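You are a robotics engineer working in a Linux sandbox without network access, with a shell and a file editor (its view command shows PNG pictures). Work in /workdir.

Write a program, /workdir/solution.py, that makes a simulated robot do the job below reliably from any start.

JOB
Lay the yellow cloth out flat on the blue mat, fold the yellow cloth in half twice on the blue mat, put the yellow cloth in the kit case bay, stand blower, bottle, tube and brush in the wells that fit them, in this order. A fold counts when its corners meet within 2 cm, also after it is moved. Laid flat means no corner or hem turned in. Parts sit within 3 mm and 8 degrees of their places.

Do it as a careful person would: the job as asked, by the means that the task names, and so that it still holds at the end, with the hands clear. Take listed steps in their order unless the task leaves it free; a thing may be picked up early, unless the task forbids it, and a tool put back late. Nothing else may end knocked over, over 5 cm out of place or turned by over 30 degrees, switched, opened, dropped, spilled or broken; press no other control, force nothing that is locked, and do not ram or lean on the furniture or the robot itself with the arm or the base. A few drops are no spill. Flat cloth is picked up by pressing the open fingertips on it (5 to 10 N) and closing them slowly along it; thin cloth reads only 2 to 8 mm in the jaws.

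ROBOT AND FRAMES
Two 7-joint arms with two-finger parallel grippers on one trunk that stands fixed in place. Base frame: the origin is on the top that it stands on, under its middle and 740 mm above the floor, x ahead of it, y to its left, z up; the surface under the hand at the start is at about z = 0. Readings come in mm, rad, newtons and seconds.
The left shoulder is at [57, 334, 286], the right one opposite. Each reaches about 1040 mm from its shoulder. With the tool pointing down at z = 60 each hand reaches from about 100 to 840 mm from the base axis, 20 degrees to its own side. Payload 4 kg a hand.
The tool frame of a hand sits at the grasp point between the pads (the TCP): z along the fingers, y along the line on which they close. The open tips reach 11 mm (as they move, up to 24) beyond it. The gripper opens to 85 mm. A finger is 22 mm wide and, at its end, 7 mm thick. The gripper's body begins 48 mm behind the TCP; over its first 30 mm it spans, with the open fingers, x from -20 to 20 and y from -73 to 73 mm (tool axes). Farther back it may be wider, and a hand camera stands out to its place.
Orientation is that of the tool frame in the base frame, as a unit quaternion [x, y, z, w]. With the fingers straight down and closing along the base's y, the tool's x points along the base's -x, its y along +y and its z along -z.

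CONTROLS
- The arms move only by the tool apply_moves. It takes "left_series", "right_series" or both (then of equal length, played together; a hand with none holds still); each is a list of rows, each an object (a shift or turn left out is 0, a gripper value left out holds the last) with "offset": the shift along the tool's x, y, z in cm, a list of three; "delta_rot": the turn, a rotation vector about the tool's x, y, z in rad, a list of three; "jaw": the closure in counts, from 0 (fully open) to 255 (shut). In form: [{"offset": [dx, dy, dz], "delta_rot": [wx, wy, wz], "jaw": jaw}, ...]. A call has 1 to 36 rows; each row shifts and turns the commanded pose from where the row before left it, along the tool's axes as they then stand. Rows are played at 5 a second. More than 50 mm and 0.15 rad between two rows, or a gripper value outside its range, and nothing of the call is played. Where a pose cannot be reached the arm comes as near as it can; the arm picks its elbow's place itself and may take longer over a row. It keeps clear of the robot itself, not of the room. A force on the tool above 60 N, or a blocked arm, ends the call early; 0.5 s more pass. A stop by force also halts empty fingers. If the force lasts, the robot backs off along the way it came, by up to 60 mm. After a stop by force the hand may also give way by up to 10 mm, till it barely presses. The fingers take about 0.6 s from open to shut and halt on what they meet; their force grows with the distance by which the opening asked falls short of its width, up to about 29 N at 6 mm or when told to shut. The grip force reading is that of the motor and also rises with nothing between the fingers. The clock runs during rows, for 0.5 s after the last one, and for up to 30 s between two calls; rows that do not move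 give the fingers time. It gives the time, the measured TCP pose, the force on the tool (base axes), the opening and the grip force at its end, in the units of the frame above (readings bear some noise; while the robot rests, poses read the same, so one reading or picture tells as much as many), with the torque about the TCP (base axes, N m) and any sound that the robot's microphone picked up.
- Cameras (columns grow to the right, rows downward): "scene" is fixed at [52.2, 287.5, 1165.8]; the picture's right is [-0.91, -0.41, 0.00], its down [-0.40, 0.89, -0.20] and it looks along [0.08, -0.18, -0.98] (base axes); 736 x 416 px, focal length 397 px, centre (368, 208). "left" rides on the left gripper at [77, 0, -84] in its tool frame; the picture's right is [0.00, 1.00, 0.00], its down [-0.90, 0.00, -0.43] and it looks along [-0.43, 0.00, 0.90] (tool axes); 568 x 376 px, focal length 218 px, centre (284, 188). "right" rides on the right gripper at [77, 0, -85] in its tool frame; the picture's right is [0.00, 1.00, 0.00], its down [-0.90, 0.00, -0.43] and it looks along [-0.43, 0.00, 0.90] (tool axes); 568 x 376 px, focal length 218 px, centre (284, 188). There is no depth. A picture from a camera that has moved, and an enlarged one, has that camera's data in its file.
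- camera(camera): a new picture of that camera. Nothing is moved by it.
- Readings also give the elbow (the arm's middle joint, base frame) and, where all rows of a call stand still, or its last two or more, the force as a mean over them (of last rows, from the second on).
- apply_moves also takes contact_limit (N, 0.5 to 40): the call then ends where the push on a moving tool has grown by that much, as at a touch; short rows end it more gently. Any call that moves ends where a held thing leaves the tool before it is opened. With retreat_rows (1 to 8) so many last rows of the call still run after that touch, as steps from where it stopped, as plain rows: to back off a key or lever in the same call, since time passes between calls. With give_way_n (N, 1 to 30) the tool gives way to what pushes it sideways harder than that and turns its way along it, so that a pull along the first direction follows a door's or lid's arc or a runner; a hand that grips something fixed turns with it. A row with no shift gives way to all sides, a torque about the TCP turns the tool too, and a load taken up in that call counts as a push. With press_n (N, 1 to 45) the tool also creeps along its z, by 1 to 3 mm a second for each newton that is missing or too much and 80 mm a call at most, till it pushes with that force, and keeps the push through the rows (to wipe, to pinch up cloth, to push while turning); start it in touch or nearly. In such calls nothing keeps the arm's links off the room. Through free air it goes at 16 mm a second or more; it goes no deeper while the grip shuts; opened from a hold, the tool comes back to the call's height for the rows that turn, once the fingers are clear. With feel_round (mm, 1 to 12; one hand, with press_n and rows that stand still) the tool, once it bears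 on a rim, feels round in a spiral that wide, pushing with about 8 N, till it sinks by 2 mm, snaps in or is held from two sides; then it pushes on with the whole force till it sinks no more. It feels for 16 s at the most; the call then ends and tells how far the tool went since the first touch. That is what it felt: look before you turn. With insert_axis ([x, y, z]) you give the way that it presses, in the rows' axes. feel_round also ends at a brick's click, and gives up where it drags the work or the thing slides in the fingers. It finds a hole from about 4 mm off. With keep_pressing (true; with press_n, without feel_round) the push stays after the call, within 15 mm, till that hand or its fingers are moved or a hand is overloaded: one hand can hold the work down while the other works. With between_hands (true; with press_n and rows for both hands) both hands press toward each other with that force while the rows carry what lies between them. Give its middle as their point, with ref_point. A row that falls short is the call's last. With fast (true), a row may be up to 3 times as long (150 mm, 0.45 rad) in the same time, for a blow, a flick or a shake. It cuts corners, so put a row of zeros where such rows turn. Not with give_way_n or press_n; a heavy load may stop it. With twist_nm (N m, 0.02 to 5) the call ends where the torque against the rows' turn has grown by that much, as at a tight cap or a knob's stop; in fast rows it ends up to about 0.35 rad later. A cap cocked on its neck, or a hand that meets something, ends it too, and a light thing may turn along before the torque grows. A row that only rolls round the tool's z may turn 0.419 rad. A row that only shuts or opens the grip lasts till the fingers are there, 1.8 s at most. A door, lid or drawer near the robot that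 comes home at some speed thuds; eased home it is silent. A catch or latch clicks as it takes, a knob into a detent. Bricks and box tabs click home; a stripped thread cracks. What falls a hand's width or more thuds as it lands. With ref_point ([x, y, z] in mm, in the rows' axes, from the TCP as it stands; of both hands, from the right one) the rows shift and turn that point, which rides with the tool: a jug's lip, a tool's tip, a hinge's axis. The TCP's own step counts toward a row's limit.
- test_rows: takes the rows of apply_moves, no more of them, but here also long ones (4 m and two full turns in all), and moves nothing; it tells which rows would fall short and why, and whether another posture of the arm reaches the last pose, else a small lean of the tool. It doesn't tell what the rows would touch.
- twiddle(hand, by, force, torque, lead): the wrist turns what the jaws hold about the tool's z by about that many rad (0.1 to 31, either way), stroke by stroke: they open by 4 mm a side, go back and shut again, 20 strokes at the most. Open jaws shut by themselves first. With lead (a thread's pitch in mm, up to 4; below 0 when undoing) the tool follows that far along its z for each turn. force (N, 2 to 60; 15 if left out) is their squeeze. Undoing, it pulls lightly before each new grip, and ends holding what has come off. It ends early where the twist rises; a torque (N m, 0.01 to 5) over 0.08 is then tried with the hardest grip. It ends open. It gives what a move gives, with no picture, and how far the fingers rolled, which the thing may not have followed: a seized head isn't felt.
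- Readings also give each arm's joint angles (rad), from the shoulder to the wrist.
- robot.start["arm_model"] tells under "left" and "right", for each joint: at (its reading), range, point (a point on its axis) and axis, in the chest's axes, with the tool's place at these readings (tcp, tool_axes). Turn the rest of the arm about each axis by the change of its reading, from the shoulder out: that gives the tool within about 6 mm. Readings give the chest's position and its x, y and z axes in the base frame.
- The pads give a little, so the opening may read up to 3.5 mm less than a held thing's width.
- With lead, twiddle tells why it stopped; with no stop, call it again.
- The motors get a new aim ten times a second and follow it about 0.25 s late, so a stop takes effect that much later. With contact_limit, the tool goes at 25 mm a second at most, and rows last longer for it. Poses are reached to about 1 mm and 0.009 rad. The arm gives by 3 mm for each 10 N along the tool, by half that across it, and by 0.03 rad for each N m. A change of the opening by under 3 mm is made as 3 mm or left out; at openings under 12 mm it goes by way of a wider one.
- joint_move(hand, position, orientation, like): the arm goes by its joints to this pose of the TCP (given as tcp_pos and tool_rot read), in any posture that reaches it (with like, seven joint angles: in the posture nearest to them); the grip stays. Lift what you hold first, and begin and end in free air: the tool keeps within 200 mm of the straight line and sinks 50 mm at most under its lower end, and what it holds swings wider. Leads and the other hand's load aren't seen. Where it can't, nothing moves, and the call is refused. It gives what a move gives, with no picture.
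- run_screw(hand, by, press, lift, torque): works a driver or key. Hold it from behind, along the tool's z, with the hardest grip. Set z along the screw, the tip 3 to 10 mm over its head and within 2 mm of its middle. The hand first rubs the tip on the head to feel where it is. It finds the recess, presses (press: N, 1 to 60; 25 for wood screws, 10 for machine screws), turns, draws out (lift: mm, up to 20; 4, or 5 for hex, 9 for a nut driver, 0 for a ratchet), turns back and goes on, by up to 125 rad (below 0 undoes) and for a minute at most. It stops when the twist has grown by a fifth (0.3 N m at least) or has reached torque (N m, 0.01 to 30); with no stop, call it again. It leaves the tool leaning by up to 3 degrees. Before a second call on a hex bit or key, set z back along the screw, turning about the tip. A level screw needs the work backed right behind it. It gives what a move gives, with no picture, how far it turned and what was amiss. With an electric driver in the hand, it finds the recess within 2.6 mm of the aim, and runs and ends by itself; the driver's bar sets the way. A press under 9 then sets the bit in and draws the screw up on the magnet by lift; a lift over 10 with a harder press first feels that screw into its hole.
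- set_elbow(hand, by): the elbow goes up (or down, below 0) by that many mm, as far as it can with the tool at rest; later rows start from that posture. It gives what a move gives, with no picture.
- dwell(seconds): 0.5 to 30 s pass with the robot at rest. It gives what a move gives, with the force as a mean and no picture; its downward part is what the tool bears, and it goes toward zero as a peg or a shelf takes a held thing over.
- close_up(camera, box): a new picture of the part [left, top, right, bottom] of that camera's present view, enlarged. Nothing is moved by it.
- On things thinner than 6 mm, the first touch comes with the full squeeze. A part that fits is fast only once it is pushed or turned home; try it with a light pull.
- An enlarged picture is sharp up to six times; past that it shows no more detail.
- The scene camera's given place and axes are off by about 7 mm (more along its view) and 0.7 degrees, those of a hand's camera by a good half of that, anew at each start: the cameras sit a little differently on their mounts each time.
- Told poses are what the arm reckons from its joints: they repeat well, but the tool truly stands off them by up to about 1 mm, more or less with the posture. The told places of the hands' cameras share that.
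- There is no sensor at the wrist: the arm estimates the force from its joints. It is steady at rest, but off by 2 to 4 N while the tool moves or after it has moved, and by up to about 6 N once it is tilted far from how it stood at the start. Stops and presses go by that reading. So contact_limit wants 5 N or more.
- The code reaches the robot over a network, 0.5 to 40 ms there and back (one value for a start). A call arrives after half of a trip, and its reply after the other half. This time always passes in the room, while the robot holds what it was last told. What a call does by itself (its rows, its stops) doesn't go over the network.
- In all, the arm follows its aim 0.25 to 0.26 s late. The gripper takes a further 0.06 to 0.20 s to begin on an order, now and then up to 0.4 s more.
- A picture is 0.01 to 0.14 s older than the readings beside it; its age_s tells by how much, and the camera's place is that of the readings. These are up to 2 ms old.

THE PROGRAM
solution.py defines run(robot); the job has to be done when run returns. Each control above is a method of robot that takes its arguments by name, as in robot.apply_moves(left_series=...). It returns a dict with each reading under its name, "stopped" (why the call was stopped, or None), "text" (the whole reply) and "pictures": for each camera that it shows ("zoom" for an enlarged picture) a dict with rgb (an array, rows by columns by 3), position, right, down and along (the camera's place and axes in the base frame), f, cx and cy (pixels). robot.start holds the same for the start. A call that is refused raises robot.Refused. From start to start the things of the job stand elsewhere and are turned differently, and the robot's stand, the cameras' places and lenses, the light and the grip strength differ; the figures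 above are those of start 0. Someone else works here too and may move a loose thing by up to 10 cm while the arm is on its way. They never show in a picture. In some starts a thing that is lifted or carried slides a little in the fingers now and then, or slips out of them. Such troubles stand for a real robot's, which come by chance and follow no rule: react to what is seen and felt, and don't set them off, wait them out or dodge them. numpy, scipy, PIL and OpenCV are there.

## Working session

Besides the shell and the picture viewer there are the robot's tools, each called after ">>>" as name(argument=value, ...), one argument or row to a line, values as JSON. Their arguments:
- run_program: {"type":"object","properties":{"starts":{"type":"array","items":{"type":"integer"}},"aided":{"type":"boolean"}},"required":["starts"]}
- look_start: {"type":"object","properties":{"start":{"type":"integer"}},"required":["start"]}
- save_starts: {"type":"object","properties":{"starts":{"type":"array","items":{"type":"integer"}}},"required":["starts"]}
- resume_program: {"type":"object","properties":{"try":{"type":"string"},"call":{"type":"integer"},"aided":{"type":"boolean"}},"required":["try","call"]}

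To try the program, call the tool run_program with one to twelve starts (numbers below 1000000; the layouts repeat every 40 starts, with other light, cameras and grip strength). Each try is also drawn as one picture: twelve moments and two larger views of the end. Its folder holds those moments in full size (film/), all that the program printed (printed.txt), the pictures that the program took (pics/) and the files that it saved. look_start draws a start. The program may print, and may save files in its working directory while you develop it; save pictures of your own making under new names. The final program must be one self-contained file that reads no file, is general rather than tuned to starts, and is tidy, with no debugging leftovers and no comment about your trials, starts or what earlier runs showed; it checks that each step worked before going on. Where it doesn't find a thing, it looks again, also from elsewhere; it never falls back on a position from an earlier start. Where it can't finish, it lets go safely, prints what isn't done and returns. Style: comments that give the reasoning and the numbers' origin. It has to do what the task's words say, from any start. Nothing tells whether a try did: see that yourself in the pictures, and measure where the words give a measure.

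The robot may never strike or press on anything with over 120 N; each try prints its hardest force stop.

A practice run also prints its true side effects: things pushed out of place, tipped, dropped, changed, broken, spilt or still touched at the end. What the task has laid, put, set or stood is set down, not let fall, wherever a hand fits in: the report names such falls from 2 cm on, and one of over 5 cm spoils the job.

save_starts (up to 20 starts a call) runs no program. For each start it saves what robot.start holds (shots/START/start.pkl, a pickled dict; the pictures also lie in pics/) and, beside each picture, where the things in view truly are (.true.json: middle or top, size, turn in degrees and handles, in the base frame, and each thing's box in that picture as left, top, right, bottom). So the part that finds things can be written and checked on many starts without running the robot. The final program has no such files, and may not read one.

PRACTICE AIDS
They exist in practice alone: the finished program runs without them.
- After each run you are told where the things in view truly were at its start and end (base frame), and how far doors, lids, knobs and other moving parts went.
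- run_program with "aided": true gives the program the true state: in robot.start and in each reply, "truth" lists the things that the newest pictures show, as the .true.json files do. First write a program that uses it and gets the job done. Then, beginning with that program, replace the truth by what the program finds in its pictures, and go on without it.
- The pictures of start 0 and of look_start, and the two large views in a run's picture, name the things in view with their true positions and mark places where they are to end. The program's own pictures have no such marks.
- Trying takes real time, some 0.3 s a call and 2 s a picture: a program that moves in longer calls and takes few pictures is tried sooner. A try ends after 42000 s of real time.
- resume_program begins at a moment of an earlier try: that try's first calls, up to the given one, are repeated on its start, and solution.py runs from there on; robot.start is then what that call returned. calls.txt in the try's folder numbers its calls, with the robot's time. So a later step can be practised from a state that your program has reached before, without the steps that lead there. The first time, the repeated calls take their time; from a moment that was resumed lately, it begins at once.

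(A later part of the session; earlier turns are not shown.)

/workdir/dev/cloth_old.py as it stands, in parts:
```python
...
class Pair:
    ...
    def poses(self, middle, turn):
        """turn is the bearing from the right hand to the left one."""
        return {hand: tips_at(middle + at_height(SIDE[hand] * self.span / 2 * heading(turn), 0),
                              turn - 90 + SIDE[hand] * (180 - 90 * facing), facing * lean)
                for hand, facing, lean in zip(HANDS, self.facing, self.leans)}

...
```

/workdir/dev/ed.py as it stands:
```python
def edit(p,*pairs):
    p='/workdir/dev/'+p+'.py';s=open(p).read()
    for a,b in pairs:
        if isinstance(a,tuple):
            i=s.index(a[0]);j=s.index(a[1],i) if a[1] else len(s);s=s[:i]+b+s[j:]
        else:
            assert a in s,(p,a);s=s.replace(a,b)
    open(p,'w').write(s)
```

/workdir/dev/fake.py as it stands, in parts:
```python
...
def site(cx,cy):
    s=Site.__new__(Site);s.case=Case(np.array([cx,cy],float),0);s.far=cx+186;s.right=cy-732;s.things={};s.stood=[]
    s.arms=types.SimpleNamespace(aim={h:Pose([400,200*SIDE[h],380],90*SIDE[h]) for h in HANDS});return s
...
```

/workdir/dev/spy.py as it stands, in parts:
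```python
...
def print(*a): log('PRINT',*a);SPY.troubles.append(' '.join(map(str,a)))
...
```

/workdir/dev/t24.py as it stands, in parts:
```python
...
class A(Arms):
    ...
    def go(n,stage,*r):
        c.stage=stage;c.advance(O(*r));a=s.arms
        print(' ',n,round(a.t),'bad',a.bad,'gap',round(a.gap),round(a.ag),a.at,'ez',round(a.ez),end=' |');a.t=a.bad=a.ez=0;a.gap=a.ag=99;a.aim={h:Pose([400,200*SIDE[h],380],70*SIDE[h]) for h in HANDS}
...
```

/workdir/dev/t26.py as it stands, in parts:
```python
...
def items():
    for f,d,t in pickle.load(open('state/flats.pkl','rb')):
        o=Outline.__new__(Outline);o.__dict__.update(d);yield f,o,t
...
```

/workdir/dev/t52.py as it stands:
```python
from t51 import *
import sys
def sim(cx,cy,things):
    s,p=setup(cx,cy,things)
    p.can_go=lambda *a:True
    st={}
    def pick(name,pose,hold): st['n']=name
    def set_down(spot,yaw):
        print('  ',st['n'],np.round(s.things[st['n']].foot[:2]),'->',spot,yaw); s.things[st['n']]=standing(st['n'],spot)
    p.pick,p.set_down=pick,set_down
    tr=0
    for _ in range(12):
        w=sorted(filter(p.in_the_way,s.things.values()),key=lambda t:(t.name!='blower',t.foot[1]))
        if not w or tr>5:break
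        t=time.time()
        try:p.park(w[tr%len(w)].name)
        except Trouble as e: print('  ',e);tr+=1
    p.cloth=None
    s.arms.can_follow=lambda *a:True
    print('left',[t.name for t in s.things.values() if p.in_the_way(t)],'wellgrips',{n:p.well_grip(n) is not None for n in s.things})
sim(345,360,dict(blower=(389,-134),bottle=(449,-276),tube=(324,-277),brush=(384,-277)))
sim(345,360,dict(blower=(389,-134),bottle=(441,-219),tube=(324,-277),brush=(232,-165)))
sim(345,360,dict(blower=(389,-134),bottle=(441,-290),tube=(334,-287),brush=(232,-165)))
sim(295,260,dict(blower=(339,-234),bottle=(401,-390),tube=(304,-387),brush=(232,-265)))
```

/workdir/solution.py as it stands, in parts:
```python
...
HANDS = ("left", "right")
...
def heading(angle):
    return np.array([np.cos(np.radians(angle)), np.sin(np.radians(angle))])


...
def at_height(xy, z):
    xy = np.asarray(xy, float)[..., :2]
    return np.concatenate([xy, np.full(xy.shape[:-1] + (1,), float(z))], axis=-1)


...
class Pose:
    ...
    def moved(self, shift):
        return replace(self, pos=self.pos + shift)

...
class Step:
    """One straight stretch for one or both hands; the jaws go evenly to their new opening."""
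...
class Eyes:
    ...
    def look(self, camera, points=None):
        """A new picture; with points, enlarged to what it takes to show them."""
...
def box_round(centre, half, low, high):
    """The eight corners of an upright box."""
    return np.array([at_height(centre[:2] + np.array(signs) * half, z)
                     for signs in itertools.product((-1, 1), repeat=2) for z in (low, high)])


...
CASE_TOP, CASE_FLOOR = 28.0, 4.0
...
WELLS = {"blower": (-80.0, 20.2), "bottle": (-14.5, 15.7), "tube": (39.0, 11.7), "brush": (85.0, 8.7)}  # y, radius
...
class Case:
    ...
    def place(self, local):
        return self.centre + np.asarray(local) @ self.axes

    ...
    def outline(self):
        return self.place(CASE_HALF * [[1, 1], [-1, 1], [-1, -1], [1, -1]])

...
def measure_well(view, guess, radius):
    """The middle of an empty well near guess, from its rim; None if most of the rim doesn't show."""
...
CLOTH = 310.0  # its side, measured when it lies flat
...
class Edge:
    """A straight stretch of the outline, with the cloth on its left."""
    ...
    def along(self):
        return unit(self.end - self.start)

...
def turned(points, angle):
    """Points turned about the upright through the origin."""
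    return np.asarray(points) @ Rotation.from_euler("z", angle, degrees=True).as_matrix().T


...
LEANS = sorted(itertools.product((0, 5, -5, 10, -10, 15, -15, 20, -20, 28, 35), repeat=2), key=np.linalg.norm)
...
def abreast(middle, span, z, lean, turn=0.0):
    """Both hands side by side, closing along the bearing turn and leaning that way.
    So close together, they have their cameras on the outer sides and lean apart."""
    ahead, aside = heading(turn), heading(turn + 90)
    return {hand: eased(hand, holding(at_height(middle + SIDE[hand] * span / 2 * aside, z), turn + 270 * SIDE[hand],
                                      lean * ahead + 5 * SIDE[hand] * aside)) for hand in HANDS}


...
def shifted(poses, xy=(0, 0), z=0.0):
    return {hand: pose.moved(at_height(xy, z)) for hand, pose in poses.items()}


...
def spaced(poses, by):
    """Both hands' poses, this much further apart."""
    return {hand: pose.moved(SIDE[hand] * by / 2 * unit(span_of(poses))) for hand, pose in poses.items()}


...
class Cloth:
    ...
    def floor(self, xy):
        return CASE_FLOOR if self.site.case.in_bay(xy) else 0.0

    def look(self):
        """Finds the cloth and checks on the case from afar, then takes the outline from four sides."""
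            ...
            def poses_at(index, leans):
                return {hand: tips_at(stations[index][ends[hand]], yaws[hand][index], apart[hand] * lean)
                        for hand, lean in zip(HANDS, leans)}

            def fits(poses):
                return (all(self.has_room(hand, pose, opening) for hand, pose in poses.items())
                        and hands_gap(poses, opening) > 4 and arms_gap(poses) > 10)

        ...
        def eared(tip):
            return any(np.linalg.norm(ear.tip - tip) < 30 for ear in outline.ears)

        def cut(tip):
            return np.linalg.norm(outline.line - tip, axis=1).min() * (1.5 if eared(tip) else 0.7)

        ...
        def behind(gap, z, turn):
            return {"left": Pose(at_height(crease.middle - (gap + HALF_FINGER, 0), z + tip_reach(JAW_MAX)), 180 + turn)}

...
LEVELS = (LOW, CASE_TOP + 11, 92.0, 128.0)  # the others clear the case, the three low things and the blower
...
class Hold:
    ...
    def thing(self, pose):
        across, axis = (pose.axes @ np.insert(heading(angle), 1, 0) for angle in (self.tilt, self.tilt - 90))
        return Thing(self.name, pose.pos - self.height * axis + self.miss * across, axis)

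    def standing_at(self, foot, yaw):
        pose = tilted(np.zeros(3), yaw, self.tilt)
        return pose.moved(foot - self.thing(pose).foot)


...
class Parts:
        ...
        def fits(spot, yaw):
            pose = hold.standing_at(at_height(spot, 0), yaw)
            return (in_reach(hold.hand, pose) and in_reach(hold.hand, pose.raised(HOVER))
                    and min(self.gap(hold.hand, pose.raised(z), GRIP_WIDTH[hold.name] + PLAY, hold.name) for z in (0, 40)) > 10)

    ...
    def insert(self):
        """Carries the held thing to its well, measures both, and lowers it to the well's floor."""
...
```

```bash
cd /workdir/dev; cat > /tmp/e.py <<'EOF'
import sys; sys.path.insert(0,'/workdir/dev')
from ed import edit
edit('cloth',
('''            take = next((leans for leans in LEANS if fits(poses_at(0, leans)) and fits(shifted(poses_at(0, leans), -marks[0].slide))), None)
''','''            take = next((leans for leans in LEANS
                         if fits(poses_at(0, leans)) and fits(shifted(poses_at(0, leans), -marks[0].slide))), None)
'''),
('''        down = ((0, hang - 70), (55, hang - 95), (150, 0.42 * hang)) if outward else ((0, hang), (40, hang - 14), (0.42 * hang, 0.72 * hang))
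''','''        down = (((0, hang - 70), (55, hang - 95), (150, 0.42 * hang)) if outward
                else ((0, hang), (40, hang - 14), (0.42 * hang, 0.72 * hang)))
'''),
('''            poses = spaced({hand: pose.moved(shifts[hand] + mark.point - marks["left"].point) for hand, pose in way.poses[0].items()}, -nearer)
''','''            poses = spaced({hand: pose.moved(shifts[hand] + mark.point - marks["left"].point)
                            for hand, pose in way.poses[0].items()}, -nearer)
'''),
('''            return outline.hems + [(edge, 60 + (CLOTH - edge.length) / 3) for edge in outline.hem_parts if 120 < edge.length < CLOTH - 25]
''','''            return outline.hems + [(edge, 60 + (CLOTH - edge.length) / 3)
                                   for edge in outline.hem_parts if 120 < edge.length < CLOTH - 25]
'''),
('''        sides = [(Edge(side.start + cut(side.start) * side.along, side.end - cut(side.end) * side.along), 25) for side in outline.sides]
        return [(edge, flaws + 2 * abs(CLOTH - edge.length) + 25 * (eared(edge.start) + eared(edge.end))) for edge, flaws in outline.hems + sides]
''','''        sides = [(Edge(side.start + cut(side.start) * side.along, side.end - cut(side.end) * side.along), 25)
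                 for side in outline.sides]
        return [(edge, flaws + 2 * abs(CLOTH - edge.length) + 25 * (eared(edge.start) + eared(edge.end)))
                for edge, flaws in outline.hems + sides]
'''),
('''                        plans.append((flaws + tucks_stay + way.cost / 4 + self.random.uniform(0, 6 * self.spreads), number, way, outward))
''','''                        chance = self.random.uniform(0, 6 * self.spreads)
                        plans.append((flaws + tucks_stay + way.cost / 4 + chance, number, way, outward))
'''),
('''            stations += [up + share * (top - up) + turned(points - start, share * swing) for share in np.linspace(0, 1, int(abs(swing) / 25) + 3)]
''','''            stations += [up + share * (top - up) + turned(points - start, share * swing)
                         for share in np.linspace(0, 1, int(abs(swing) / 25) + 3)]
'''),
('''                # The ridge stands up between the fingers. The rear ones tip it over by its top, since at its foot they would drag the strip.
''','''                # The ridge stands up between the fingers. The rear ones tip it over by its top,
                # since at its foot they would drag the strip.
'''),
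('''        """A strip buckles when it is pushed lengthwise. So it is drawn by a ridge of its top layer, and the crease takes the other along."""
''','''        """A strip buckles when it is pushed lengthwise. So it is drawn by a ridge
        of its top layer, and the crease takes the other along."""
'''),
('''Step(behind(20, 0.5, lie), speed=30), Step(behind(-by, 0.5, last), speed=35),
                     Step(rows=1), Step(behind(8 - by, 0.5, last), speed=40), Step(behind(8 - by, 80, last)))''','''Step(behind(20, 0.5, lie), speed=30),
                     Step(behind(-by, 0.5, last), speed=35), Step(rows=1),
                     Step(behind(8 - by, 0.5, last), speed=40), Step(behind(8 - by, 80, last)))'''),
('''Step(rows=1), *shutting, Step(rows=2), Step(abreast((self.brink - 2, y), span - 2, 30, 26), speed=60), Step(rows=2))
''','''Step(rows=1), *shutting, Step(rows=2),
                     Step(abreast((self.brink - 2, y), span - 2, 30, 26), speed=60), Step(rows=2))
'''),
('''        return y, span - 2, {hand: max(seen[hand][0] - self.brink, self.overhang - 3) + 6 for hand in HANDS}  # the far finger draws some in as it rises
''','''        drawn_in = 6  # by the far finger, as it rises
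        return y, span - 2, {hand: max(seen[hand][0] - self.brink, self.overhang - 3) + drawn_in for hand in HANDS}
'''),
('''        way = [abreast(edge - short * heading(turn), span, self.floor(edge) + z, 5, turn) for short, z in ((42, 60), (38, 20), (12, 7), (12, 60))]
''','''        way = [abreast(edge - short * heading(turn), span, self.floor(edge) + z, 5, turn)
               for short, z in ((42, 60), (38, 20), (12, 7), (12, 60))]
'''),
('''speed=80), Step(abreast((self.brink - 10, y), span, 200, 5), speed=130),
''','''speed=80),
                     Step(abreast((self.brink - 10, y), span, 200, 5), speed=130),
'''),
('''speed=70), Step(abreast((self.brink - 30, y), span, 130, 8), speed=100),
''','''speed=70),
                     Step(abreast((self.brink - 30, y), span, 130, 8), speed=100),
'''))
edit('parts',
('''            stations = [station for old, new in zip(turns, turns[1:])  # 22 mm or 10 degrees apart
                        for station in np.linspace(old, new, int(np.ceil(np.max(np.abs(new - old) / (22, 22, 10, 10)))), endpoint=False)]
''','''            counts = np.ceil(np.max(np.abs(np.diff(turns, axis=0)) / (22, 22, 10, 10), axis=1))  # 22 mm or 10 degrees apart
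            stations = [station for old, new, count in zip(turns, turns[1:], counts)
                        for station in np.linspace(old, new, int(count), endpoint=False)]
'''),
('''            waiting = sorted(filter(self.in_the_way, self.site.things.values()), key=lambda thing: (thing.name != "blower", thing.foot[1]))
''','''            waiting = sorted(filter(self.in_the_way, self.site.things.values()),
                             key=lambda thing: (thing.name != "blower", thing.foot[1]))
'''),
('''            guess = site.case.well(name)
            well = measure_well(site.eyes.look(hand, box_round(guess, WELLS[name][1] + 14, CASE_TOP, CASE_TOP)), guess, WELLS[name][1])
''','''            guess, radius = site.case.well(name), WELLS[name][1]
            well = measure_well(site.eyes.look(hand, box_round(guess, radius + 14, CASE_TOP, CASE_TOP)), guess, radius)
'''),
('''        self.arms.go(*(Step({hand: self.hold.standing_at(at_height(well, z), place[1])}, speed=60) for z in (LEVELS[1], CASE_TOP + 6)))
''','''        self.arms.go(*(Step({hand: self.hold.standing_at(at_height(well, z), place[1])}, speed=60)
                       for z in (LEVELS[1], CASE_TOP + 6)))
'''))
EOF
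python3 /tmp/e.py; python3 t52.py; python3 t24.py 0 | tail -3; cd ..; ./final; python3 /tmp/chk.py | grep -v "unused local"; python3 -c "import solution; print('ok')"; cp solution.py dev/final_v065.py; sed -n 1,25p solution.py; tail -45 solution.py
```

```text
   bottle [ 449. -276.] -> [ 256. -261.] -44.99999999999997
   blower [ 389. -134.] -> [ 464. -277.] -89.99999999999994
left [] wellgrips {'blower': True, 'bottle': True, 'tube': True, 'brush': True}
   blower [ 389. -134.] -> [ 480. -293.] -89.99999999999994
   bottle [ 441. -219.] -> [ 400. -277.] -135.00000000000006
   brush [ 232. -165.] -> [ 256. -277.] -44.99999999999997
left [] wellgrips {'blower': True, 'bottle': True, 'tube': True, 'brush': True}
   blower [ 389. -134.] -> [ 384. -325.] -89.99999999999994
   brush [ 232. -165.] -> [ 272. -277.] -44.99999999999997
left [] wellgrips {'blower': True, 'bottle': True, 'tube': True, 'brush': True}
   blower [ 339. -234.] -> [ 224. -377.] 105.0
   brush [ 232. -265.] -> [ 160. -425.] 74.99999999999997
left [] wellgrips {'blower': False, 'bottle': True, 'tube': True, 'brush': False}
  stow 31 bad 1 gap 14 32 [279. 293. 219.] ez 8 |
  sm 15 bad 0 gap 35 84 [ 271. -183.  190.] ez 0 |  sm 13 bad 0 gap 24 30 [ 176. -181.   25.] ez 4 |  sm 14 bad 0 gap 29 24 [ 436. -190.  190.] ez 0 |  F1 18 bad 0 gap 15 12 [ 482. -176.  215.] ez 0 |  T2 38 bad 0 gap 29 46 [446. -66.  49.] ez 0 |  push 9 bad 0 gap 72 99 [446. -66.  49.] ez 0 |  stow 31 bad 0 gap 14 46 [497. -67.  52.] ez 0 |
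  sm 15 bad 0 gap 35 92 [334. -88. 190.] ez 4 |  sm 13 bad 0 gap 24 31 [175. -83.  93.] ez 0 |  sm 14 bad 0 gap 30 22 [202. 142. 209.] ez 4 |  F1 19 bad 0 gap 23 12 [ 482. -176.  215.] ez 0 |  T2 38 bad 0 gap 29 46 [446. -66.  49.] ez 0 |  push 9 bad 0 gap 99 99 [446. -66.  49.] ez 0 |  stow 32 bad 0 gap 14 25 [229. 293. 219.] ez 4 |
2469 lines
134 0
ok
"""Packs the kit case: lays the yellow cloth out, folds it twice, puts it into the bay, and stands
the blower, the bottle, the tube and the brush in their wells.

The hands' cameras are first corrected against the case's wells and the mat's edges. Whatever stands in
the cloth's way is moved to the mat's right edge. Each later step begins with a look, and goes on from
what that shows, so a step that failed, or a thing that was moved or has slipped, is made good.
"""
from dataclasses import dataclass, replace
from functools import cached_property, partial
import itertools
import re

import cv2
import numpy as np
from scipy import ndimage
from scipy.optimize import least_squares
from scipy.spatial.distance import cdist
from scipy.spatial.transform import Rotation

# Lengths are in mm and angles in degrees, in the base frame, unless a name says otherwise.

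HANDS = ("left", "right")
SIDE = {"left": 1, "right": -1}
OTHER = {"left": "right", "right": "left"}
UP = np.array([0.0, 0.0, 1.0])
        self.site.move_case(self.site.case)


# ---------------------------------------------------------------- the job


def check_case(site):
    """A last look, with the hands clear: all that was put into the case has to be there still."""
    site.travel({"left": site.over_case(), "right": Parts.stand_by("right", site.case.centre - (0, 150))})
    case = site.case
    view = site.eyes.look("left", box_round(case.centre, CASE_HALF + 15, 0, 60))
    amiss = [name for name in WELLS if not in_well(site.eyes.look("left", site.things[name].box(20)), name, case.well(name))]
    outline = Outline([view], case.outline().min(axis=0), case.outline().max(axis=0), case.ground(case.centre))
    if not case.in_bay(outline.line, -6):  # from one side, the packet's height shifts its outline by that much
        amiss.append("cloth")
    if amiss:
        raise Trouble(f"the case doesn't show the {' and the '.join(amiss)} in place")


def persist(step, recover):
    """Tries a step up to three times, and leaves the hands free after each failure. Returns whether it worked."""
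    for _ in range(3):
        try:
            step()
            return True
        except Trouble as trouble:
            print("A step failed:", trouble)
            recover()
    return False


def run(robot):
    site = Site(robot)
    cloth, parts = Cloth(site), Parts(site)
    steps = [("finding the case and the mat", site.survey, site.withdraw),
             ("making room on the mat", lambda: parts.clear_mat(cloth.look()), parts.recover),
             ("laying out, folding and stowing the cloth", cloth.finish, cloth.recover),
             ("finding the four things", parts.locate, parts.recover),
             *((f"standing the {name} in its well", partial(parts.stand, name), parts.recover) for name in WELLS),
             ("checking the case", partial(check_case, site), site.withdraw)]
    for index, (_, step, recover) in enumerate(steps):
        if not persist(step, recover):
            print("Not done:", "; ".join(title for title, *_ in steps[index:]))
            return
    print("Done: the cloth lies folded in the bay, and the four things stand in their wells.")
```

>>> run_program(
  starts=[28,29,30,31,32,33,34,35,36,37,38,39],
  aided=false,
)

```text
start 28: the program ran to its end; ended at 972 s after 600 calls; force stops 0; side effects: none; picture: runs/065_start28/film.png
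truly, at the start (base frame, mm): yellow cloth middle [207.0, 61.0, 21.0], its own corners [[274.0, -45.0, 7.0], [202.0, 24.0, 1.0], [214.0, 163.0, 18.0], [185.0, 30.0, 69.0]], 20% lying open; blue mat top [235.0, 60.0, 0.0], turned 90.0 degrees; kit case bay top [377.0, 360.0, 4.0], turned 90.0 degrees; air blower middle [76.0, -152.0, 58.0], turned -39.0 degrees; lens fluid bottle middle [398.0, -297.0, 40.0], turned -52.0 degrees; swab tube middle [214.0, -128.0, 40.0], turned -88.0 degrees; lens brush middle [386.0, -183.0, 37.0], turned 86.0 degrees; kit case middle [345.0, 360.0, 14.0], turned 90.0 degrees
truly, at the end (base frame, mm): yellow cloth middle [376.0, 355.0, 7.0], its own corners [[456.0, 288.0, 8.0], [434.0, 289.0, 8.0], [456.0, 283.0, 6.0], [459.0, 291.0, 9.0]], 26% lying open; blue mat top [235.0, 60.0, 0.0], turned 90.0 degrees; kit case bay top [377.0, 360.0, 4.0], turned 90.0 degrees; air blower middle [233.0, 281.0, 62.0], turned 21.0 degrees; lens fluid bottle middle [234.0, 347.0, 44.0], turned -67.0 degrees; swab tube middle [233.0, 401.0, 44.0], turned -87.0 degrees; lens brush middle [233.0, 447.0, 41.0], turned 72.0 degrees; kit case middle [345.0, 360.0, 14.0], turned 90.0 degrees; brown shipping box lid flap middle [315.0, 643.0, 2.0], turned to 0.0 degrees (shut 90.0, open 0.0)
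truly, parts that move: brown shipping box lid flap turns from 90 (shut) to 0 (open) degrees: 0 at the start, 0 to 0 on the way, 0 at the end; brown shipping box lid turns from 90 (shut) to 0 (open) degrees: 0 at the start, 0 to 0 on the way, 0 at the end; brown shipping box right lid wing turns from 90 (shut) to 0 (open) degrees: 0 at the start, 0 to 0 on the way, 0 at the end; brown shipping box left lid wing turns from 90 (shut) to 0 (open) degrees: 0 at the start, 0 to 0 on the way, 0 at the end; brown shipping box left back ear turns from 90 (shut) to 0 (open) degrees: 0 at the start, 0 to 0 on the way, 0 at the end; brown shipping box back wall turns from 90 (shut) to 0 (open) degrees: -0 at the start, -0 to -0 on the way, -0 at the end
Done: the cloth lies folded in the bay, and the four things stand in their wells.

start 29: the program ran to its end; ended at 580 s after 380 calls; force stops 0; side effects: none; picture: runs/065_start29/film.png
truly, at the start (base frame, mm): yellow cloth middle [304.0, -2.0, 16.0], its own corners [[342.0, -122.0, 8.0], [294.0, -47.0, 8.0], [353.0, 132.0, 12.0], [247.0, -64.0, 1.0]], 27% lying open; blue mat top [235.0, 10.0, 0.0], turned 90.0 degrees; kit case bay top [377.0, 310.0, 4.0], turned 90.0 degrees; air blower middle [262.0, -201.0, 58.0], turned -149.0 degrees; lens fluid bottle middle [97.0, -132.0, 40.0], turned -141.0 degrees; swab tube middle [295.0, -284.0, 40.0], turned 127.0 degrees; lens brush middle [392.0, -146.0, 37.0], turned 122.0 degrees; kit case middle [345.0, 310.0, 14.0], turned 90.0 degrees
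truly, at the end (base frame, mm): yellow cloth middle [375.0, 305.0, 7.0], its own corners [[451.0, 236.0, 14.0], [454.0, 236.0, 9.0], [453.0, 235.0, 6.0], [452.0, 234.0, 5.0]], 26% lying open; blue mat top [235.0, 10.0, 0.0], turned 90.0 degrees; kit case bay top [377.0, 311.0, 4.0], turned 90.0 degrees; air blower middle [234.0, 232.0, 62.0], turned -164.0 degrees; lens fluid bottle middle [234.0, 298.0, 44.0], turned 129.0 degrees; swab tube middle [234.0, 351.0, 44.0], turned 155.0 degrees; lens brush middle [234.0, 398.0, 41.0], turned 108.0 degrees; kit case middle [345.0, 311.0, 14.0], turned 90.0 degrees; brown shipping box lid flap middle [315.0, 593.0, 2.0], turned to 0.0 degrees (shut 90.0, open 0.0)
truly, parts that move: brown shipping box lid flap turns from 90 (shut) to 0 (open) degrees: 0 at the start, 0 to 0 on the way, 0 at the end; brown shipping box lid turns from 90 (shut) to 0 (open) degrees: 0 at the start, 0 to 0 on the way, 0 at the end; brown shipping box right lid wing turns from 90 (shut) to 0 (open) degrees: 0 at the start, 0 to 0 on the way, 0 at the end; brown shipping box left lid wing turns from 90 (shut) to 0 (open) degrees: 0 at the start, 0 to 0 on the way, 0 at the end; brown shipping box back wall turns from 90 (shut) to 0 (open) degrees: -0 at the start, -0 to -0 on the way, -0 at the end
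Done: the cloth lies folded in the bay, and the four things stand in their wells.

start 30: the program ran to its end; ended at 716 s after 463 calls; force stops 0; side effects: none; picture: runs/065_start30/film.png
truly, at the start (base frame, mm): yellow cloth middle [255.0, 72.0, 19.0], its own corners [[258.0, -65.0, 1.0], [230.0, 37.0, 4.0], [317.0, 130.0, 1.0], [227.0, 27.0, 53.0]], 20% lying open; blue mat top [235.0, 60.0, 0.0], turned 90.0 degrees; kit case bay top [377.0, 360.0, 4.0], turned 90.0 degrees; air blower middle [208.0, -154.0, 58.0], turned -158.0 degrees; lens fluid bottle middle [285.0, -306.0, 40.0], turned -77.0 degrees; swab tube middle [442.0, -101.0, 40.0], turned 101.0 degrees; lens brush middle [355.0, -222.0, 37.0], turned 101.0 degrees; kit case middle [345.0, 360.0, 14.0], turned 90.0 degrees
truly, at the end (base frame, mm): yellow cloth middle [367.0, 352.0, 8.0], its own corners [[450.0, 289.0, 9.0], [434.0, 301.0, 13.0], [449.0, 287.0, 16.0], [446.0, 282.0, 8.0]], 26% lying open; blue mat top [235.0, 60.0, 0.0], turned 90.0 degrees; kit case bay top [379.0, 360.0, 4.0], turned 90.0 degrees; air blower middle [235.0, 280.0, 62.0], turned -100.0 degrees; lens fluid bottle middle [235.0, 347.0, 44.0], turned -73.0 degrees; swab tube middle [235.0, 400.0, 44.0], turned 102.0 degrees; lens brush middle [236.0, 446.0, 41.0], turned 51.0 degrees; kit case middle [347.0, 360.0, 14.0], turned 90.0 degrees; brown shipping box lid flap middle [315.0, 643.0, 2.0], turned to 0.0 degrees (shut 90.0, open 0.0)
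truly, parts that move: brown shipping box lid flap turns from 90 (shut) to 0 (open) degrees: 0 at the start, 0 to 0 on the way, 0 at the end; brown shipping box lid turns from 90 (shut) to 0 (open) degrees: 0 at the start, 0 to 0 on the way, 0 at the end; brown shipping box right lid wing turns from 90 (shut) to 0 (open) degrees: 0 at the start, 0 to 0 on the way, 0 at the end; brown shipping box left lid wing turns from 90 (shut) to 0 (open) degrees: 0 at the start, 0 to 0 on the way, 0 at the end; brown shipping box left back ear turns from 90 (shut) to 0 (open) degrees: 0 at the start, 0 to 0 on the way, 0 at the end; brown shipping box back wall turns from 90 (shut) to 0 (open) degrees: -0 at the start, -0 to -0 on the way, -0 at the end; brown shipping box right back ear turns from 90 (shut) to 0 (open) degrees: 0 at the start, 0 to 0 on the way, 0 at the end
Trying again: the tube doesn't stand in its well
Done: the cloth lies folded in the bay, and the four things stand in their wells.

start 31: the program ran to its end; ended at 560 s after 353 calls; force stops 0; side effects: none; picture: runs/065_start31/film.png
truly, at the start (base frame, mm): yellow cloth middle [286.0, 34.0, 19.0], its own corners [[294.0, -84.0, 1.0], [255.0, -11.0, 8.0], [296.0, 191.0, 1.0], [289.0, 3.0, 55.0]], 22% lying open; blue mat top [235.0, 60.0, 0.0], turned 90.0 degrees; kit case bay top [377.0, 360.0, 4.0], turned 90.0 degrees; air blower middle [449.0, -90.0, 58.0], turned -45.0 degrees; lens fluid bottle middle [406.0, -222.0, 40.0], turned 150.0 degrees; swab tube middle [365.0, -343.0, 40.0], turned -55.0 degrees; lens brush middle [257.0, -242.0, 37.0], turned 86.0 degrees; kit case middle [345.0, 360.0, 14.0], turned 90.0 degrees
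truly, at the end (base frame, mm): yellow cloth middle [372.0, 360.0, 7.0], its own corners [[449.0, 282.0, 5.0], [448.0, 287.0, 6.0], [447.0, 290.0, 7.0], [444.0, 286.0, 8.0]], 27% lying open; blue mat top [235.0, 60.0, 0.0], turned 90.0 degrees; kit case bay top [377.0, 362.0, 4.0], turned 90.0 degrees; air blower middle [233.0, 283.0, 62.0], turned -45.0 degrees; lens fluid bottle middle [234.0, 349.0, 44.0], turned -180.0 degrees; swab tube middle [233.0, 403.0, 44.0], turned -55.0 degrees; lens brush middle [234.0, 449.0, 41.0], turned 65.0 degrees; kit case middle [345.0, 362.0, 14.0], turned 90.0 degrees; brown shipping box lid flap middle [315.0, 643.0, 2.0], turned to 0.0 degrees (shut 90.0, open 0.0)
truly, parts that move: brown shipping box lid flap turns from 90 (shut) to 0 (open) degrees: 0 at the start, 0 to 0 on the way, 0 at the end; brown shipping box lid turns from 90 (shut) to 0 (open) degrees: 0 at the start, 0 to 0 on the way, 0 at the end; brown shipping box right lid wing turns from 90 (shut) to 0 (open) degrees: 0 at the start, 0 to 0 on the way, 0 at the end; brown shipping box left lid wing turns from 90 (shut) to 0 (open) degrees: 0 at the start, 0 to 0 on the way, 0 at the end; brown shipping box left back ear turns from 90 (shut) to 0 (open) degrees: 0 at the start, 0 to 0 on the way, 0 at the end; brown shipping box back wall turns from 90 (shut) to 0 (open) degrees: -0 at the start, -0 to -0 on the way, -0 at the end; brown shipping box right back ear turns from 90 (shut) to 0 (open) degrees: 0 at the start, 0 to 0 on the way, 0 at the end
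Done: the cloth lies folded in the bay, and the four things stand in their wells.

start 32: the program ran to its end; ended at 1381 s after 806 calls; force stops 0; side effects: none; picture: runs/065_start32/film.png
truly, at the start (base frame, mm): yellow cloth middle [307.0, 71.0, 19.0], its own corners [[378.0, -34.0, 2.0], [304.0, 38.0, 5.0], [272.0, 201.0, 1.0], [305.0, 39.0, 46.0]], 20% lying open; blue mat top [235.0, 60.0, 0.0], turned 90.0 degrees; kit case bay top [377.0, 360.0, 4.0], turned 90.0 degrees; air blower middle [424.0, -214.0, 58.0], turned -136.0 degrees; lens fluid bottle middle [395.0, -327.0, 40.0], turned -116.0 degrees; swab tube middle [263.0, -278.0, 40.0], turned -174.0 degrees; lens brush middle [318.0, -81.0, 37.0], turned 101.0 degrees; kit case middle [345.0, 360.0, 14.0], turned 90.0 degrees
truly, at the end (base frame, mm): yellow cloth middle [373.0, 357.0, 7.0], its own corners [[453.0, 286.0, 9.0], [449.0, 286.0, 10.0], [447.0, 282.0, 6.0], [453.0, 287.0, 7.0]], 26% lying open; blue mat top [235.0, 60.0, 0.0], turned 90.0 degrees; kit case bay top [377.0, 359.0, 4.0], turned 90.0 degrees; air blower middle [232.0, 279.0, 62.0], turned -140.0 degrees; lens fluid bottle middle [234.0, 346.0, 44.0], turned -116.0 degrees; swab tube middle [234.0, 400.0, 44.0], turned 172.0 degrees; lens brush middle [234.0, 446.0, 41.0], turned 93.0 degrees; kit case middle [345.0, 359.0, 14.0], turned 90.0 degrees; brown shipping box lid flap middle [315.0, 643.0, 2.0], turned to 0.0 degrees (shut 90.0, open 0.0)
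truly, parts that move: brown shipping box lid flap turns from 90 (shut) to 0 (open) degrees: 0 at the start, 0 to 0 on the way, 0 at the end; brown shipping box lid turns from 90 (shut) to 0 (open) degrees: 0 at the start, 0 to 0 on the way, 0 at the end; brown shipping box right lid wing turns from 90 (shut) to 0 (open) degrees: 0 at the start, 0 to 0 on the way, 0 at the end; brown shipping box left lid wing turns from 90 (shut) to 0 (open) degrees: 0 at the start, 0 to 0 on the way, 0 at the end; brown shipping box left back ear turns from 90 (shut) to 0 (open) degrees: 0 at the start, 0 to 0 on the way, 0 at the end; brown shipping box back wall turns from 90 (shut) to 0 (open) degrees: -0 at the start, -0 to -0 on the way, -0 at the end; brown shipping box right back ear turns from 90 (shut) to 0 (open) degrees: 0 at the start, 0 to 0 on the way, 0 at the end
Trying again: a move ended early: stopped in row 28 (right hand): the held thing left the tool; the commanded pose is now the measured one
Trying again: a move ended early: stopped in row 19 (left hand): the held thing left the tool; the commanded pose is now the measured one
Done: the cloth lies folded in the bay, and the four things stand in their wells.

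start 33: the program ran to its end; ended at 809 s after 488 calls; force stops 0; side effects: none; picture: runs/065_start33/film.png
truly, at the start (base frame, mm): yellow cloth middle [313.0, 15.0, 19.0], its own corners [[324.0, -114.0, 16.0], [283.0, -27.0, 1.0], [388.0, 114.0, 1.0], [268.0, -6.0, 16.0]], 20% lying open; blue mat top [235.0, 60.0, 0.0], turned 90.0 degrees; kit case bay top [377.0, 360.0, 4.0], turned 90.0 degrees; air blower middle [303.0, -126.0, 58.0], turned 164.0 degrees; lens fluid bottle middle [448.0, -315.0, 40.0], turned -97.0 degrees; swab tube middle [268.0, -216.0, 40.0], turned 134.0 degrees; lens brush middle [292.0, -258.0, 37.0], turned 93.0 degrees; kit case middle [345.0, 360.0, 14.0], turned 90.0 degrees
truly, at the end (base frame, mm): yellow cloth middle [381.0, 357.0, 9.0], its own corners [[456.0, 283.0, 5.0], [459.0, 290.0, 14.0], [458.0, 292.0, 14.0], [455.0, 286.0, 6.0]], 25% lying open; blue mat top [235.0, 60.0, 0.0], turned 90.0 degrees; kit case bay top [377.0, 360.0, 4.0], turned 90.0 degrees; air blower middle [234.0, 281.0, 62.0], turned 149.0 degrees; lens fluid bottle middle [234.0, 346.0, 44.0], turned -97.0 degrees; swab tube middle [234.0, 401.0, 44.0], turned 135.0 degrees; lens brush middle [234.0, 446.0, 41.0], turned 78.0 degrees; kit case middle [345.0, 360.0, 14.0], turned 90.0 degrees; brown shipping box lid flap middle [315.0, 643.0, 2.0], turned to 0.0 degrees (shut 90.0, open 0.0)
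truly, parts that move: brown shipping box lid flap turns from 90 (shut) to 0 (open) degrees: 0 at the start, 0 to 0 on the way, 0 at the end; brown shipping box lid turns from 90 (shut) to 0 (open) degrees: 0 at the start, 0 to 0 on the way, 0 at the end; brown shipping box right lid wing turns from 90 (shut) to 0 (open) degrees: 0 at the start, 0 to 0 on the way, 0 at the end; brown shipping box left lid wing turns from 90 (shut) to 0 (open) degrees: 0 at the start, 0 to 0 on the way, 0 at the end; brown shipping box left back ear turns from 90 (shut) to 0 (open) degrees: 0 at the start, 0 to 0 on the way, 0 at the end; brown shipping box back wall turns from 90 (shut) to 0 (open) degrees: -0 at the start, -0 to -0 on the way, -0 at the end
Done: the cloth lies folded in the bay, and the four things stand in their wells.

start 34: the program ran to its end; ended at 1243 s after 691 calls; force stops 0; side effects: none; picture: runs/065_start34/film.png
truly, at the start (base frame, mm): yellow cloth middle [318.0, 32.0, 21.0], its own corners [[370.0, -82.0, 11.0], [308.0, -8.0, 8.0], [334.0, 122.0, 1.0], [315.0, -30.0, 49.0]], 18% lying open; blue mat top [235.0, 60.0, 0.0], turned 90.0 degrees; kit case bay top [377.0, 360.0, 4.0], turned 90.0 degrees; air blower middle [437.0, -308.0, 58.0], turned 97.0 degrees; lens fluid bottle middle [416.0, -239.0, 40.0], turned 114.0 degrees; swab tube middle [417.0, -92.0, 40.0], turned -44.0 degrees; lens brush middle [141.0, -232.0, 37.0], turned 112.0 degrees; kit case middle [345.0, 360.0, 14.0], turned 90.0 degrees
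truly, at the end (base frame, mm): yellow cloth middle [368.0, 354.0, 7.0], its own corners [[450.0, 286.0, 12.0], [448.0, 285.0, 12.0], [450.0, 289.0, 9.0], [447.0, 286.0, 8.0]], 26% lying open; blue mat top [235.0, 60.0, 0.0], turned 90.0 degrees; kit case bay top [380.0, 362.0, 4.0], turned 89.0 degrees; air blower middle [236.0, 284.0, 62.0], turned 95.0 degrees; lens fluid bottle middle [236.0, 349.0, 44.0], turned 8.0 degrees; swab tube middle [236.0, 403.0, 44.0], turned -37.0 degrees; lens brush middle [237.0, 450.0, 41.0], turned 121.0 degrees; kit case middle [348.0, 362.0, 14.0], turned 89.0 degrees; brown shipping box lid flap middle [315.0, 643.0, 2.0], turned to 0.0 degrees (shut 90.0, open 0.0)
truly, parts that move: brown shipping box lid flap turns from 90 (shut) to 0 (open) degrees: 0 at the start, 0 to 0 on the way, 0 at the end; brown shipping box lid turns from 90 (shut) to 0 (open) degrees: 0 at the start, 0 to 0 on the way, 0 at the end; brown shipping box right lid wing turns from 90 (shut) to 0 (open) degrees: 0 at the start, 0 to 0 on the way, 0 at the end; brown shipping box left lid wing turns from 90 (shut) to 0 (open) degrees: 0 at the start, 0 to 0 on the way, 0 at the end; brown shipping box left back ear turns from 90 (shut) to 0 (open) degrees: 0 at the start, 0 to 0 on the way, 0 at the end; brown shipping box back wall turns from 90 (shut) to 0 (open) degrees: -0 at the start, -0 to -0 on the way, -0 at the end; brown shipping box right back ear turns from 90 (shut) to 0 (open) degrees: 0 at the start, 0 to 0 on the way, 0 at the end
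Done: the cloth lies folded in the bay, and the four things stand in their wells.

start 35: the program ran to its end; ended at 646 s after 406 calls; force stops 0; side effects: none; picture: runs/065_start35/film.png
truly, at the start (base frame, mm): yellow cloth middle [265.0, -64.0, 21.0], its own corners [[307.0, -173.0, 9.0], [242.0, -98.0, 2.0], [296.0, -4.0, 1.0], [286.0, -119.0, 62.0]], 19% lying open; blue mat top [235.0, -40.0, 0.0], turned 90.0 degrees; kit case bay top [377.0, 260.0, 4.0], turned 90.0 degrees; air blower middle [344.0, -321.0, 58.0], turned 70.0 degrees; lens fluid bottle middle [340.0, -250.0, 40.0], turned -150.0 degrees; swab tube middle [122.0, -142.0, 40.0], turned 76.0 degrees; lens brush middle [212.0, -320.0, 37.0], turned 104.0 degrees; kit case middle [345.0, 260.0, 14.0], turned 90.0 degrees
truly, at the end (base frame, mm): yellow cloth middle [367.0, 256.0, 8.0], its own corners [[449.0, 189.0, 5.0], [442.0, 184.0, 11.0], [444.0, 181.0, 12.0], [443.0, 184.0, 5.0]], 25% lying open; blue mat top [235.0, -40.0, 0.0], turned 90.0 degrees; kit case bay top [378.0, 260.0, 4.0], turned 90.0 degrees; air blower middle [234.0, 180.0, 62.0], turned 84.0 degrees; lens fluid bottle middle [235.0, 246.0, 44.0], turned -145.0 degrees; swab tube middle [235.0, 300.0, 44.0], turned 17.0 degrees; lens brush middle [235.0, 347.0, 41.0], turned -177.0 degrees; kit case middle [346.0, 260.0, 14.0], turned 90.0 degrees; brown shipping box lid flap middle [315.0, 543.0, 2.0], turned to 0.0 degrees (shut 90.0, open 0.0)
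truly, parts that move: brown shipping box lid flap turns from 90 (shut) to 0 (open) degrees: 0 at the start, 0 to 0 on the way, 0 at the end; brown shipping box lid turns from 90 (shut) to 0 (open) degrees: 0 at the start, 0 to 0 on the way, 0 at the end; brown shipping box right lid wing turns from 90 (shut) to 0 (open) degrees: 0 at the start, 0 to 0 on the way, 0 at the end; brown shipping box left lid wing turns from 90 (shut) to 0 (open) degrees: 0 at the start, 0 to 0 on the way, 0 at the end; brown shipping box back wall turns from 90 (shut) to 0 (open) degrees: -0 at the start, -0 to -0 on the way, -0 at the end; brown shipping box left back ear turns from 90 (shut) to 0 (open) degrees: 0 at the start, 0 to 0 on the way, 0 at the end; brown shipping box right back ear turns from 90 (shut) to 0 (open) degrees: 0 at the start, 0 to 0 on the way, 0 at the end; brown shipping box right side turns from 90 (shut) to 0 (open) degrees: 0 at the start, 0 to 0 on the way, 0 at the end
Done: the cloth lies folded in the bay, and the four things stand in their wells.

start 36: the program ran to its end; ended at 651 s after 412 calls; force stops 0; side effects: none; picture: runs/065_start36/film.png
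truly, at the start (base frame, mm): yellow cloth middle [292.0, -4.0, 17.0], its own corners [[274.0, -119.0, 1.0], [276.0, -13.0, 2.0], [334.0, 142.0, 1.0], [246.0, 21.0, 1.0]], 20% lying open; blue mat top [185.0, 10.0, 0.0], turned 90.0 degrees; kit case bay top [327.0, 310.0, 4.0], turned 90.0 degrees; air blower middle [383.0, -390.0, 58.0], turned -99.0 degrees; lens fluid bottle middle [253.0, -148.0, 40.0], turned -72.0 degrees; swab tube middle [386.0, -316.0, 40.0], turned -38.0 degrees; lens brush middle [190.0, -165.0, 37.0], turned 120.0 degrees; kit case middle [295.0, 310.0, 14.0], turned 90.0 degrees
truly, at the end (base frame, mm): yellow cloth middle [332.0, 322.0, 8.0], its own corners [[386.0, 227.0, 5.0], [387.0, 230.0, 5.0], [396.0, 242.0, 5.0], [382.0, 229.0, 5.0]], 26% lying open; blue mat top [185.0, 10.0, 0.0], turned 90.0 degrees; kit case bay top [327.0, 311.0, 4.0], turned 90.0 degrees; air blower middle [183.0, 232.0, 62.0], turned -99.0 degrees; lens fluid bottle middle [184.0, 298.0, 44.0], turned -72.0 degrees; swab tube middle [183.0, 351.0, 44.0], turned -39.0 degrees; lens brush middle [183.0, 398.0, 41.0], turned 47.0 degrees; kit case middle [295.0, 311.0, 14.0], turned 90.0 degrees; brown shipping box lid flap middle [265.0, 593.0, 2.0], turned to 0.0 degrees (shut 90.0, open 0.0)
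truly, parts that move: brown shipping box lid flap turns from 90 (shut) to 0 (open) degrees: 0 at the start, 0 to 0 on the way, 0 at the end; brown shipping box lid turns from 90 (shut) to 0 (open) degrees: 0 at the start, 0 to 0 on the way, 0 at the end; brown shipping box right lid wing turns from 90 (shut) to 0 (open) degrees: 0 at the start, 0 to 0 on the way, 0 at the end; brown shipping box left lid wing turns from 90 (shut) to 0 (open) degrees: 0 at the start, 0 to 0 on the way, 0 at the end; brown shipping box back wall turns from 90 (shut) to 0 (open) degrees: -0 at the start, -0 to -0 on the way, -0 at the end; brown shipping box left back ear turns from 90 (shut) to 0 (open) degrees: 0 at the start, 0 to 0 on the way, 0 at the end; brown shipping box right back ear turns from 90 (shut) to 0 (open) degrees: 0 at the start, 0 to 0 on the way, 0 at the end
Done: the cloth lies folded in the bay, and the four things stand in their wells.

start 37: the program ran to its end; ended at 2220 s after 1323 calls; force stops 0; side effects: none; picture: runs/065_start37/film.png
truly, at the start (base frame, mm): yellow cloth middle [315.0, 62.0, 20.0], its own corners [[324.0, -83.0, 1.0], [297.0, 23.0, 1.0], [393.0, 161.0, 1.0], [271.0, 19.0, 27.0]], 24% lying open; blue mat top [235.0, 60.0, 0.0], turned 90.0 degrees; kit case bay top [377.0, 360.0, 4.0], turned 90.0 degrees; air blower middle [259.0, -131.0, 58.0], turned 95.0 degrees; lens fluid bottle middle [229.0, -244.0, 40.0], turned 153.0 degrees; swab tube middle [488.0, -266.0, 40.0], turned 130.0 degrees; lens brush middle [339.0, -90.0, 37.0], turned 121.0 degrees; kit case middle [345.0, 360.0, 14.0], turned 90.0 degrees
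truly, at the end (base frame, mm): yellow cloth middle [473.0, 3.0, 5.0], its own corners [[553.0, -66.0, 3.0], [546.0, -72.0, -2.0], [554.0, -64.0, 3.0], [545.0, -67.0, 3.0]], 26% lying open; blue mat top [235.0, 60.0, 0.0], turned 90.0 degrees; kit case bay top [377.0, 360.0, 4.0], turned 90.0 degrees; air blower middle [321.0, -277.0, 58.0], turned 65.0 degrees; lens fluid bottle middle [416.0, -275.0, 40.0], turned -118.0 degrees; swab tube middle [488.0, -266.0, 40.0], turned 130.0 degrees; lens brush middle [465.0, -327.0, 37.0], turned 121.0 degrees; kit case middle [345.0, 360.0, 14.0], turned 90.0 degrees
truly, parts that move: brown shipping box lid flap turns from 90 (shut) to 0 (open) degrees: 0 at the start, 0 to 0 on the way, 0 at the end; brown shipping box lid turns from 90 (shut) to 0 (open) degrees: 0 at the start, 0 to 0 on the way, 0 at the end; brown shipping box right lid wing turns from 90 (shut) to 0 (open) degrees: 0 at the start, 0 to 0 on the way, 0 at the end; brown shipping box left lid wing turns from 90 (shut) to 0 (open) degrees: 0 at the start, 0 to 0 on the way, 0 at the end
Trying again: the lower half didn't come to lie straight
Trying again: a move ended early: stopped in row 16 (left hand): the held thing left the tool; the commanded pose is now the measured one
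Trying again: not all layers of the cloth's end were taken
Trying again: not all layers of the cloth's end were taken
A step failed: the cloth didn't come to lie as it should
A step failed: the cloth didn't come to lie as it should
A step failed: the cloth didn't come to lie as it should
Not done: laying out, folding and stowing the cloth; finding the four things; standing the blower in its well; standing the bottle in its well; standing the tube in its well; standing the brush in its well; checking the case

start 38: the program ran to its end; ended at 591 s after 394 calls; force stops 0; side effects: none; picture: runs/065_start38/film.png
truly, at the start (base frame, mm): yellow cloth middle [358.0, 18.0, 20.0], its own corners [[346.0, -102.0, 1.0], [334.0, -2.0, 1.0], [440.0, 132.0, 1.0], [327.0, -5.0, 43.0]], 22% lying open; blue mat top [235.0, 60.0, 0.0], turned 90.0 degrees; kit case bay top [377.0, 360.0, 4.0], turned 90.0 degrees; air blower middle [330.0, -292.0, 58.0], turned 164.0 degrees; lens fluid bottle middle [143.0, -160.0, 40.0], turned -135.0 degrees; swab tube middle [408.0, -255.0, 40.0], turned 74.0 degrees; lens brush middle [402.0, -120.0, 37.0], turned 64.0 degrees; kit case middle [345.0, 360.0, 14.0], turned 90.0 degrees
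truly, at the end (base frame, mm): yellow cloth middle [375.0, 354.0, 7.0], its own corners [[454.0, 283.0, 11.0], [455.0, 285.0, 5.0], [457.0, 290.0, 5.0], [454.0, 285.0, 10.0]], 26% lying open; blue mat top [235.0, 60.0, 0.0], turned 90.0 degrees; kit case bay top [378.0, 362.0, 4.0], turned 90.0 degrees; air blower middle [234.0, 283.0, 62.0], turned -166.0 degrees; lens fluid bottle middle [235.0, 349.0, 44.0], turned -150.0 degrees; swab tube middle [234.0, 402.0, 44.0], turned 74.0 degrees; lens brush middle [234.0, 449.0, 41.0], turned 43.0 degrees; kit case middle [346.0, 362.0, 14.0], turned 90.0 degrees; brown shipping box lid flap middle [315.0, 643.0, 2.0], turned to 0.0 degrees (shut 90.0, open 0.0)
truly, parts that move: brown shipping box lid flap turns from 90 (shut) to 0 (open) degrees: 0 at the start, 0 to 0 on the way, 0 at the end; brown shipping box lid turns from 90 (shut) to 0 (open) degrees: 0 at the start, 0 to 0 on the way, 0 at the end; brown shipping box right lid wing turns from 90 (shut) to 0 (open) degrees: 0 at the start, 0 to 0 on the way, 0 at the end; brown shipping box left lid wing turns from 90 (shut) to 0 (open) degrees: 0 at the start, 0 to 0 on the way, 0 at the end; brown shipping box left back ear turns from 90 (shut) to 0 (open) degrees: 0 at the start, 0 to 0 on the way, 0 at the end; brown shipping box back wall turns from 90 (shut) to 0 (open) degrees: -0 at the start, -0 to -0 on the way, -0 at the end
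Done: the cloth lies folded in the bay, and the four things stand in their wells.

start 39: the program ran to its end; ended at 1588 s after 1144 calls; force stops 0; side effects: none; picture: runs/065_start39/film.png
truly, at the start (base frame, mm): yellow cloth middle [256.0, 34.0, 18.0], its own corners [[243.0, -105.0, 11.0], [225.0, -6.0, 11.0], [318.0, 188.0, 4.0], [203.0, -12.0, 16.0]], 22% lying open; blue mat top [235.0, 60.0, 0.0], turned 90.0 degrees; kit case bay top [377.0, 360.0, 4.0], turned 90.0 degrees; air blower middle [469.0, -258.0, 58.0], turned 57.0 degrees; lens fluid bottle middle [224.0, -102.0, 40.0], turned 37.0 degrees; swab tube middle [302.0, -334.0, 40.0], turned 90.0 degrees; lens brush middle [170.0, -242.0, 37.0], turned 120.0 degrees; kit case middle [345.0, 360.0, 14.0], turned 90.0 degrees
truly, at the end (base frame, mm): yellow cloth middle [385.0, 356.0, 9.0], its own corners [[455.0, 284.0, 5.0], [456.0, 288.0, 5.0], [458.0, 289.0, 5.0], [462.0, 292.0, 11.0]], 23% lying open; blue mat top [235.0, 60.0, 0.0], turned 90.0 degrees; kit case bay top [377.0, 360.0, 4.0], turned 90.0 degrees; air blower middle [233.0, 279.0, 62.0], turned 57.0 degrees; lens fluid bottle middle [314.0, 190.0, 40.0], turned 58.0 degrees; swab tube middle [302.0, -334.0, 40.0], turned 90.0 degrees; lens brush middle [170.0, -242.0, 37.0], turned 120.0 degrees
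truly, parts that move: brown shipping box lid flap turns from 90 (shut) to 0 (open) degrees: 0 at the start, 0 to 0 on the way, 0 at the end; brown shipping box lid turns from 90 (shut) to 0 (open) degrees: 0 at the start, 0 to 0 on the way, 0 at the end; brown shipping box right lid wing turns from 90 (shut) to 0 (open) degrees: 0 at the start, 0 to 0 on the way, 0 at the end; brown shipping box left lid wing turns from 90 (shut) to 0 (open) degrees: 0 at the start, 0 to 0 on the way, 0 at the end; brown shipping box back wall turns from 90 (shut) to 0 (open) degrees: -0 at the start, -0 to -0 on the way, -0 at the end; brown shipping box right back ear turns from 90 (shut) to 0 (open) degrees: 0 at the start, 0 to 0 on the way, 0 at the end
Trying again: the lower half didn't come to lie straight
Trying again: no second corner of the hanging cloth could be taken
Trying again: a move ended early: stopped in row 14 (right hand): the held thing left the tool; the commanded pose is now the measured one
While letting go: the bottle isn't in the hand
Trying again: no way was found to move the bottle
Trying again: no way was found to move the bottle
Trying again: no way was found to move the bottle
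Trying again: no way was found to move the bottle
Trying again: no way was found to move the bottle
A step failed: the bottle couldn't be stood in its well
Trying again: no way was found to move the bottle
Trying again: no way was found to move the bottle
Trying again: no way was found to move the bottle
Trying again: no way was found to move the bottle
Trying again: no way was found to move the bottle
Trying again: no way was found to move the bottle
A step failed: the bottle couldn't be stood in its well
Trying again: no way was found to move the bottle
Trying again: no way was found to move the bottle
Trying again: no way was found to move the bottle
Trying again: no way was found to move the bottle
Trying again: no way was found to move the bottle
Trying again: no way was found to move the bottle
A step failed: the bottle couldn't be stood in its well
Not done: standing the bottle in its well; standing the tube in its well; standing the brush in its well; checking the case
```

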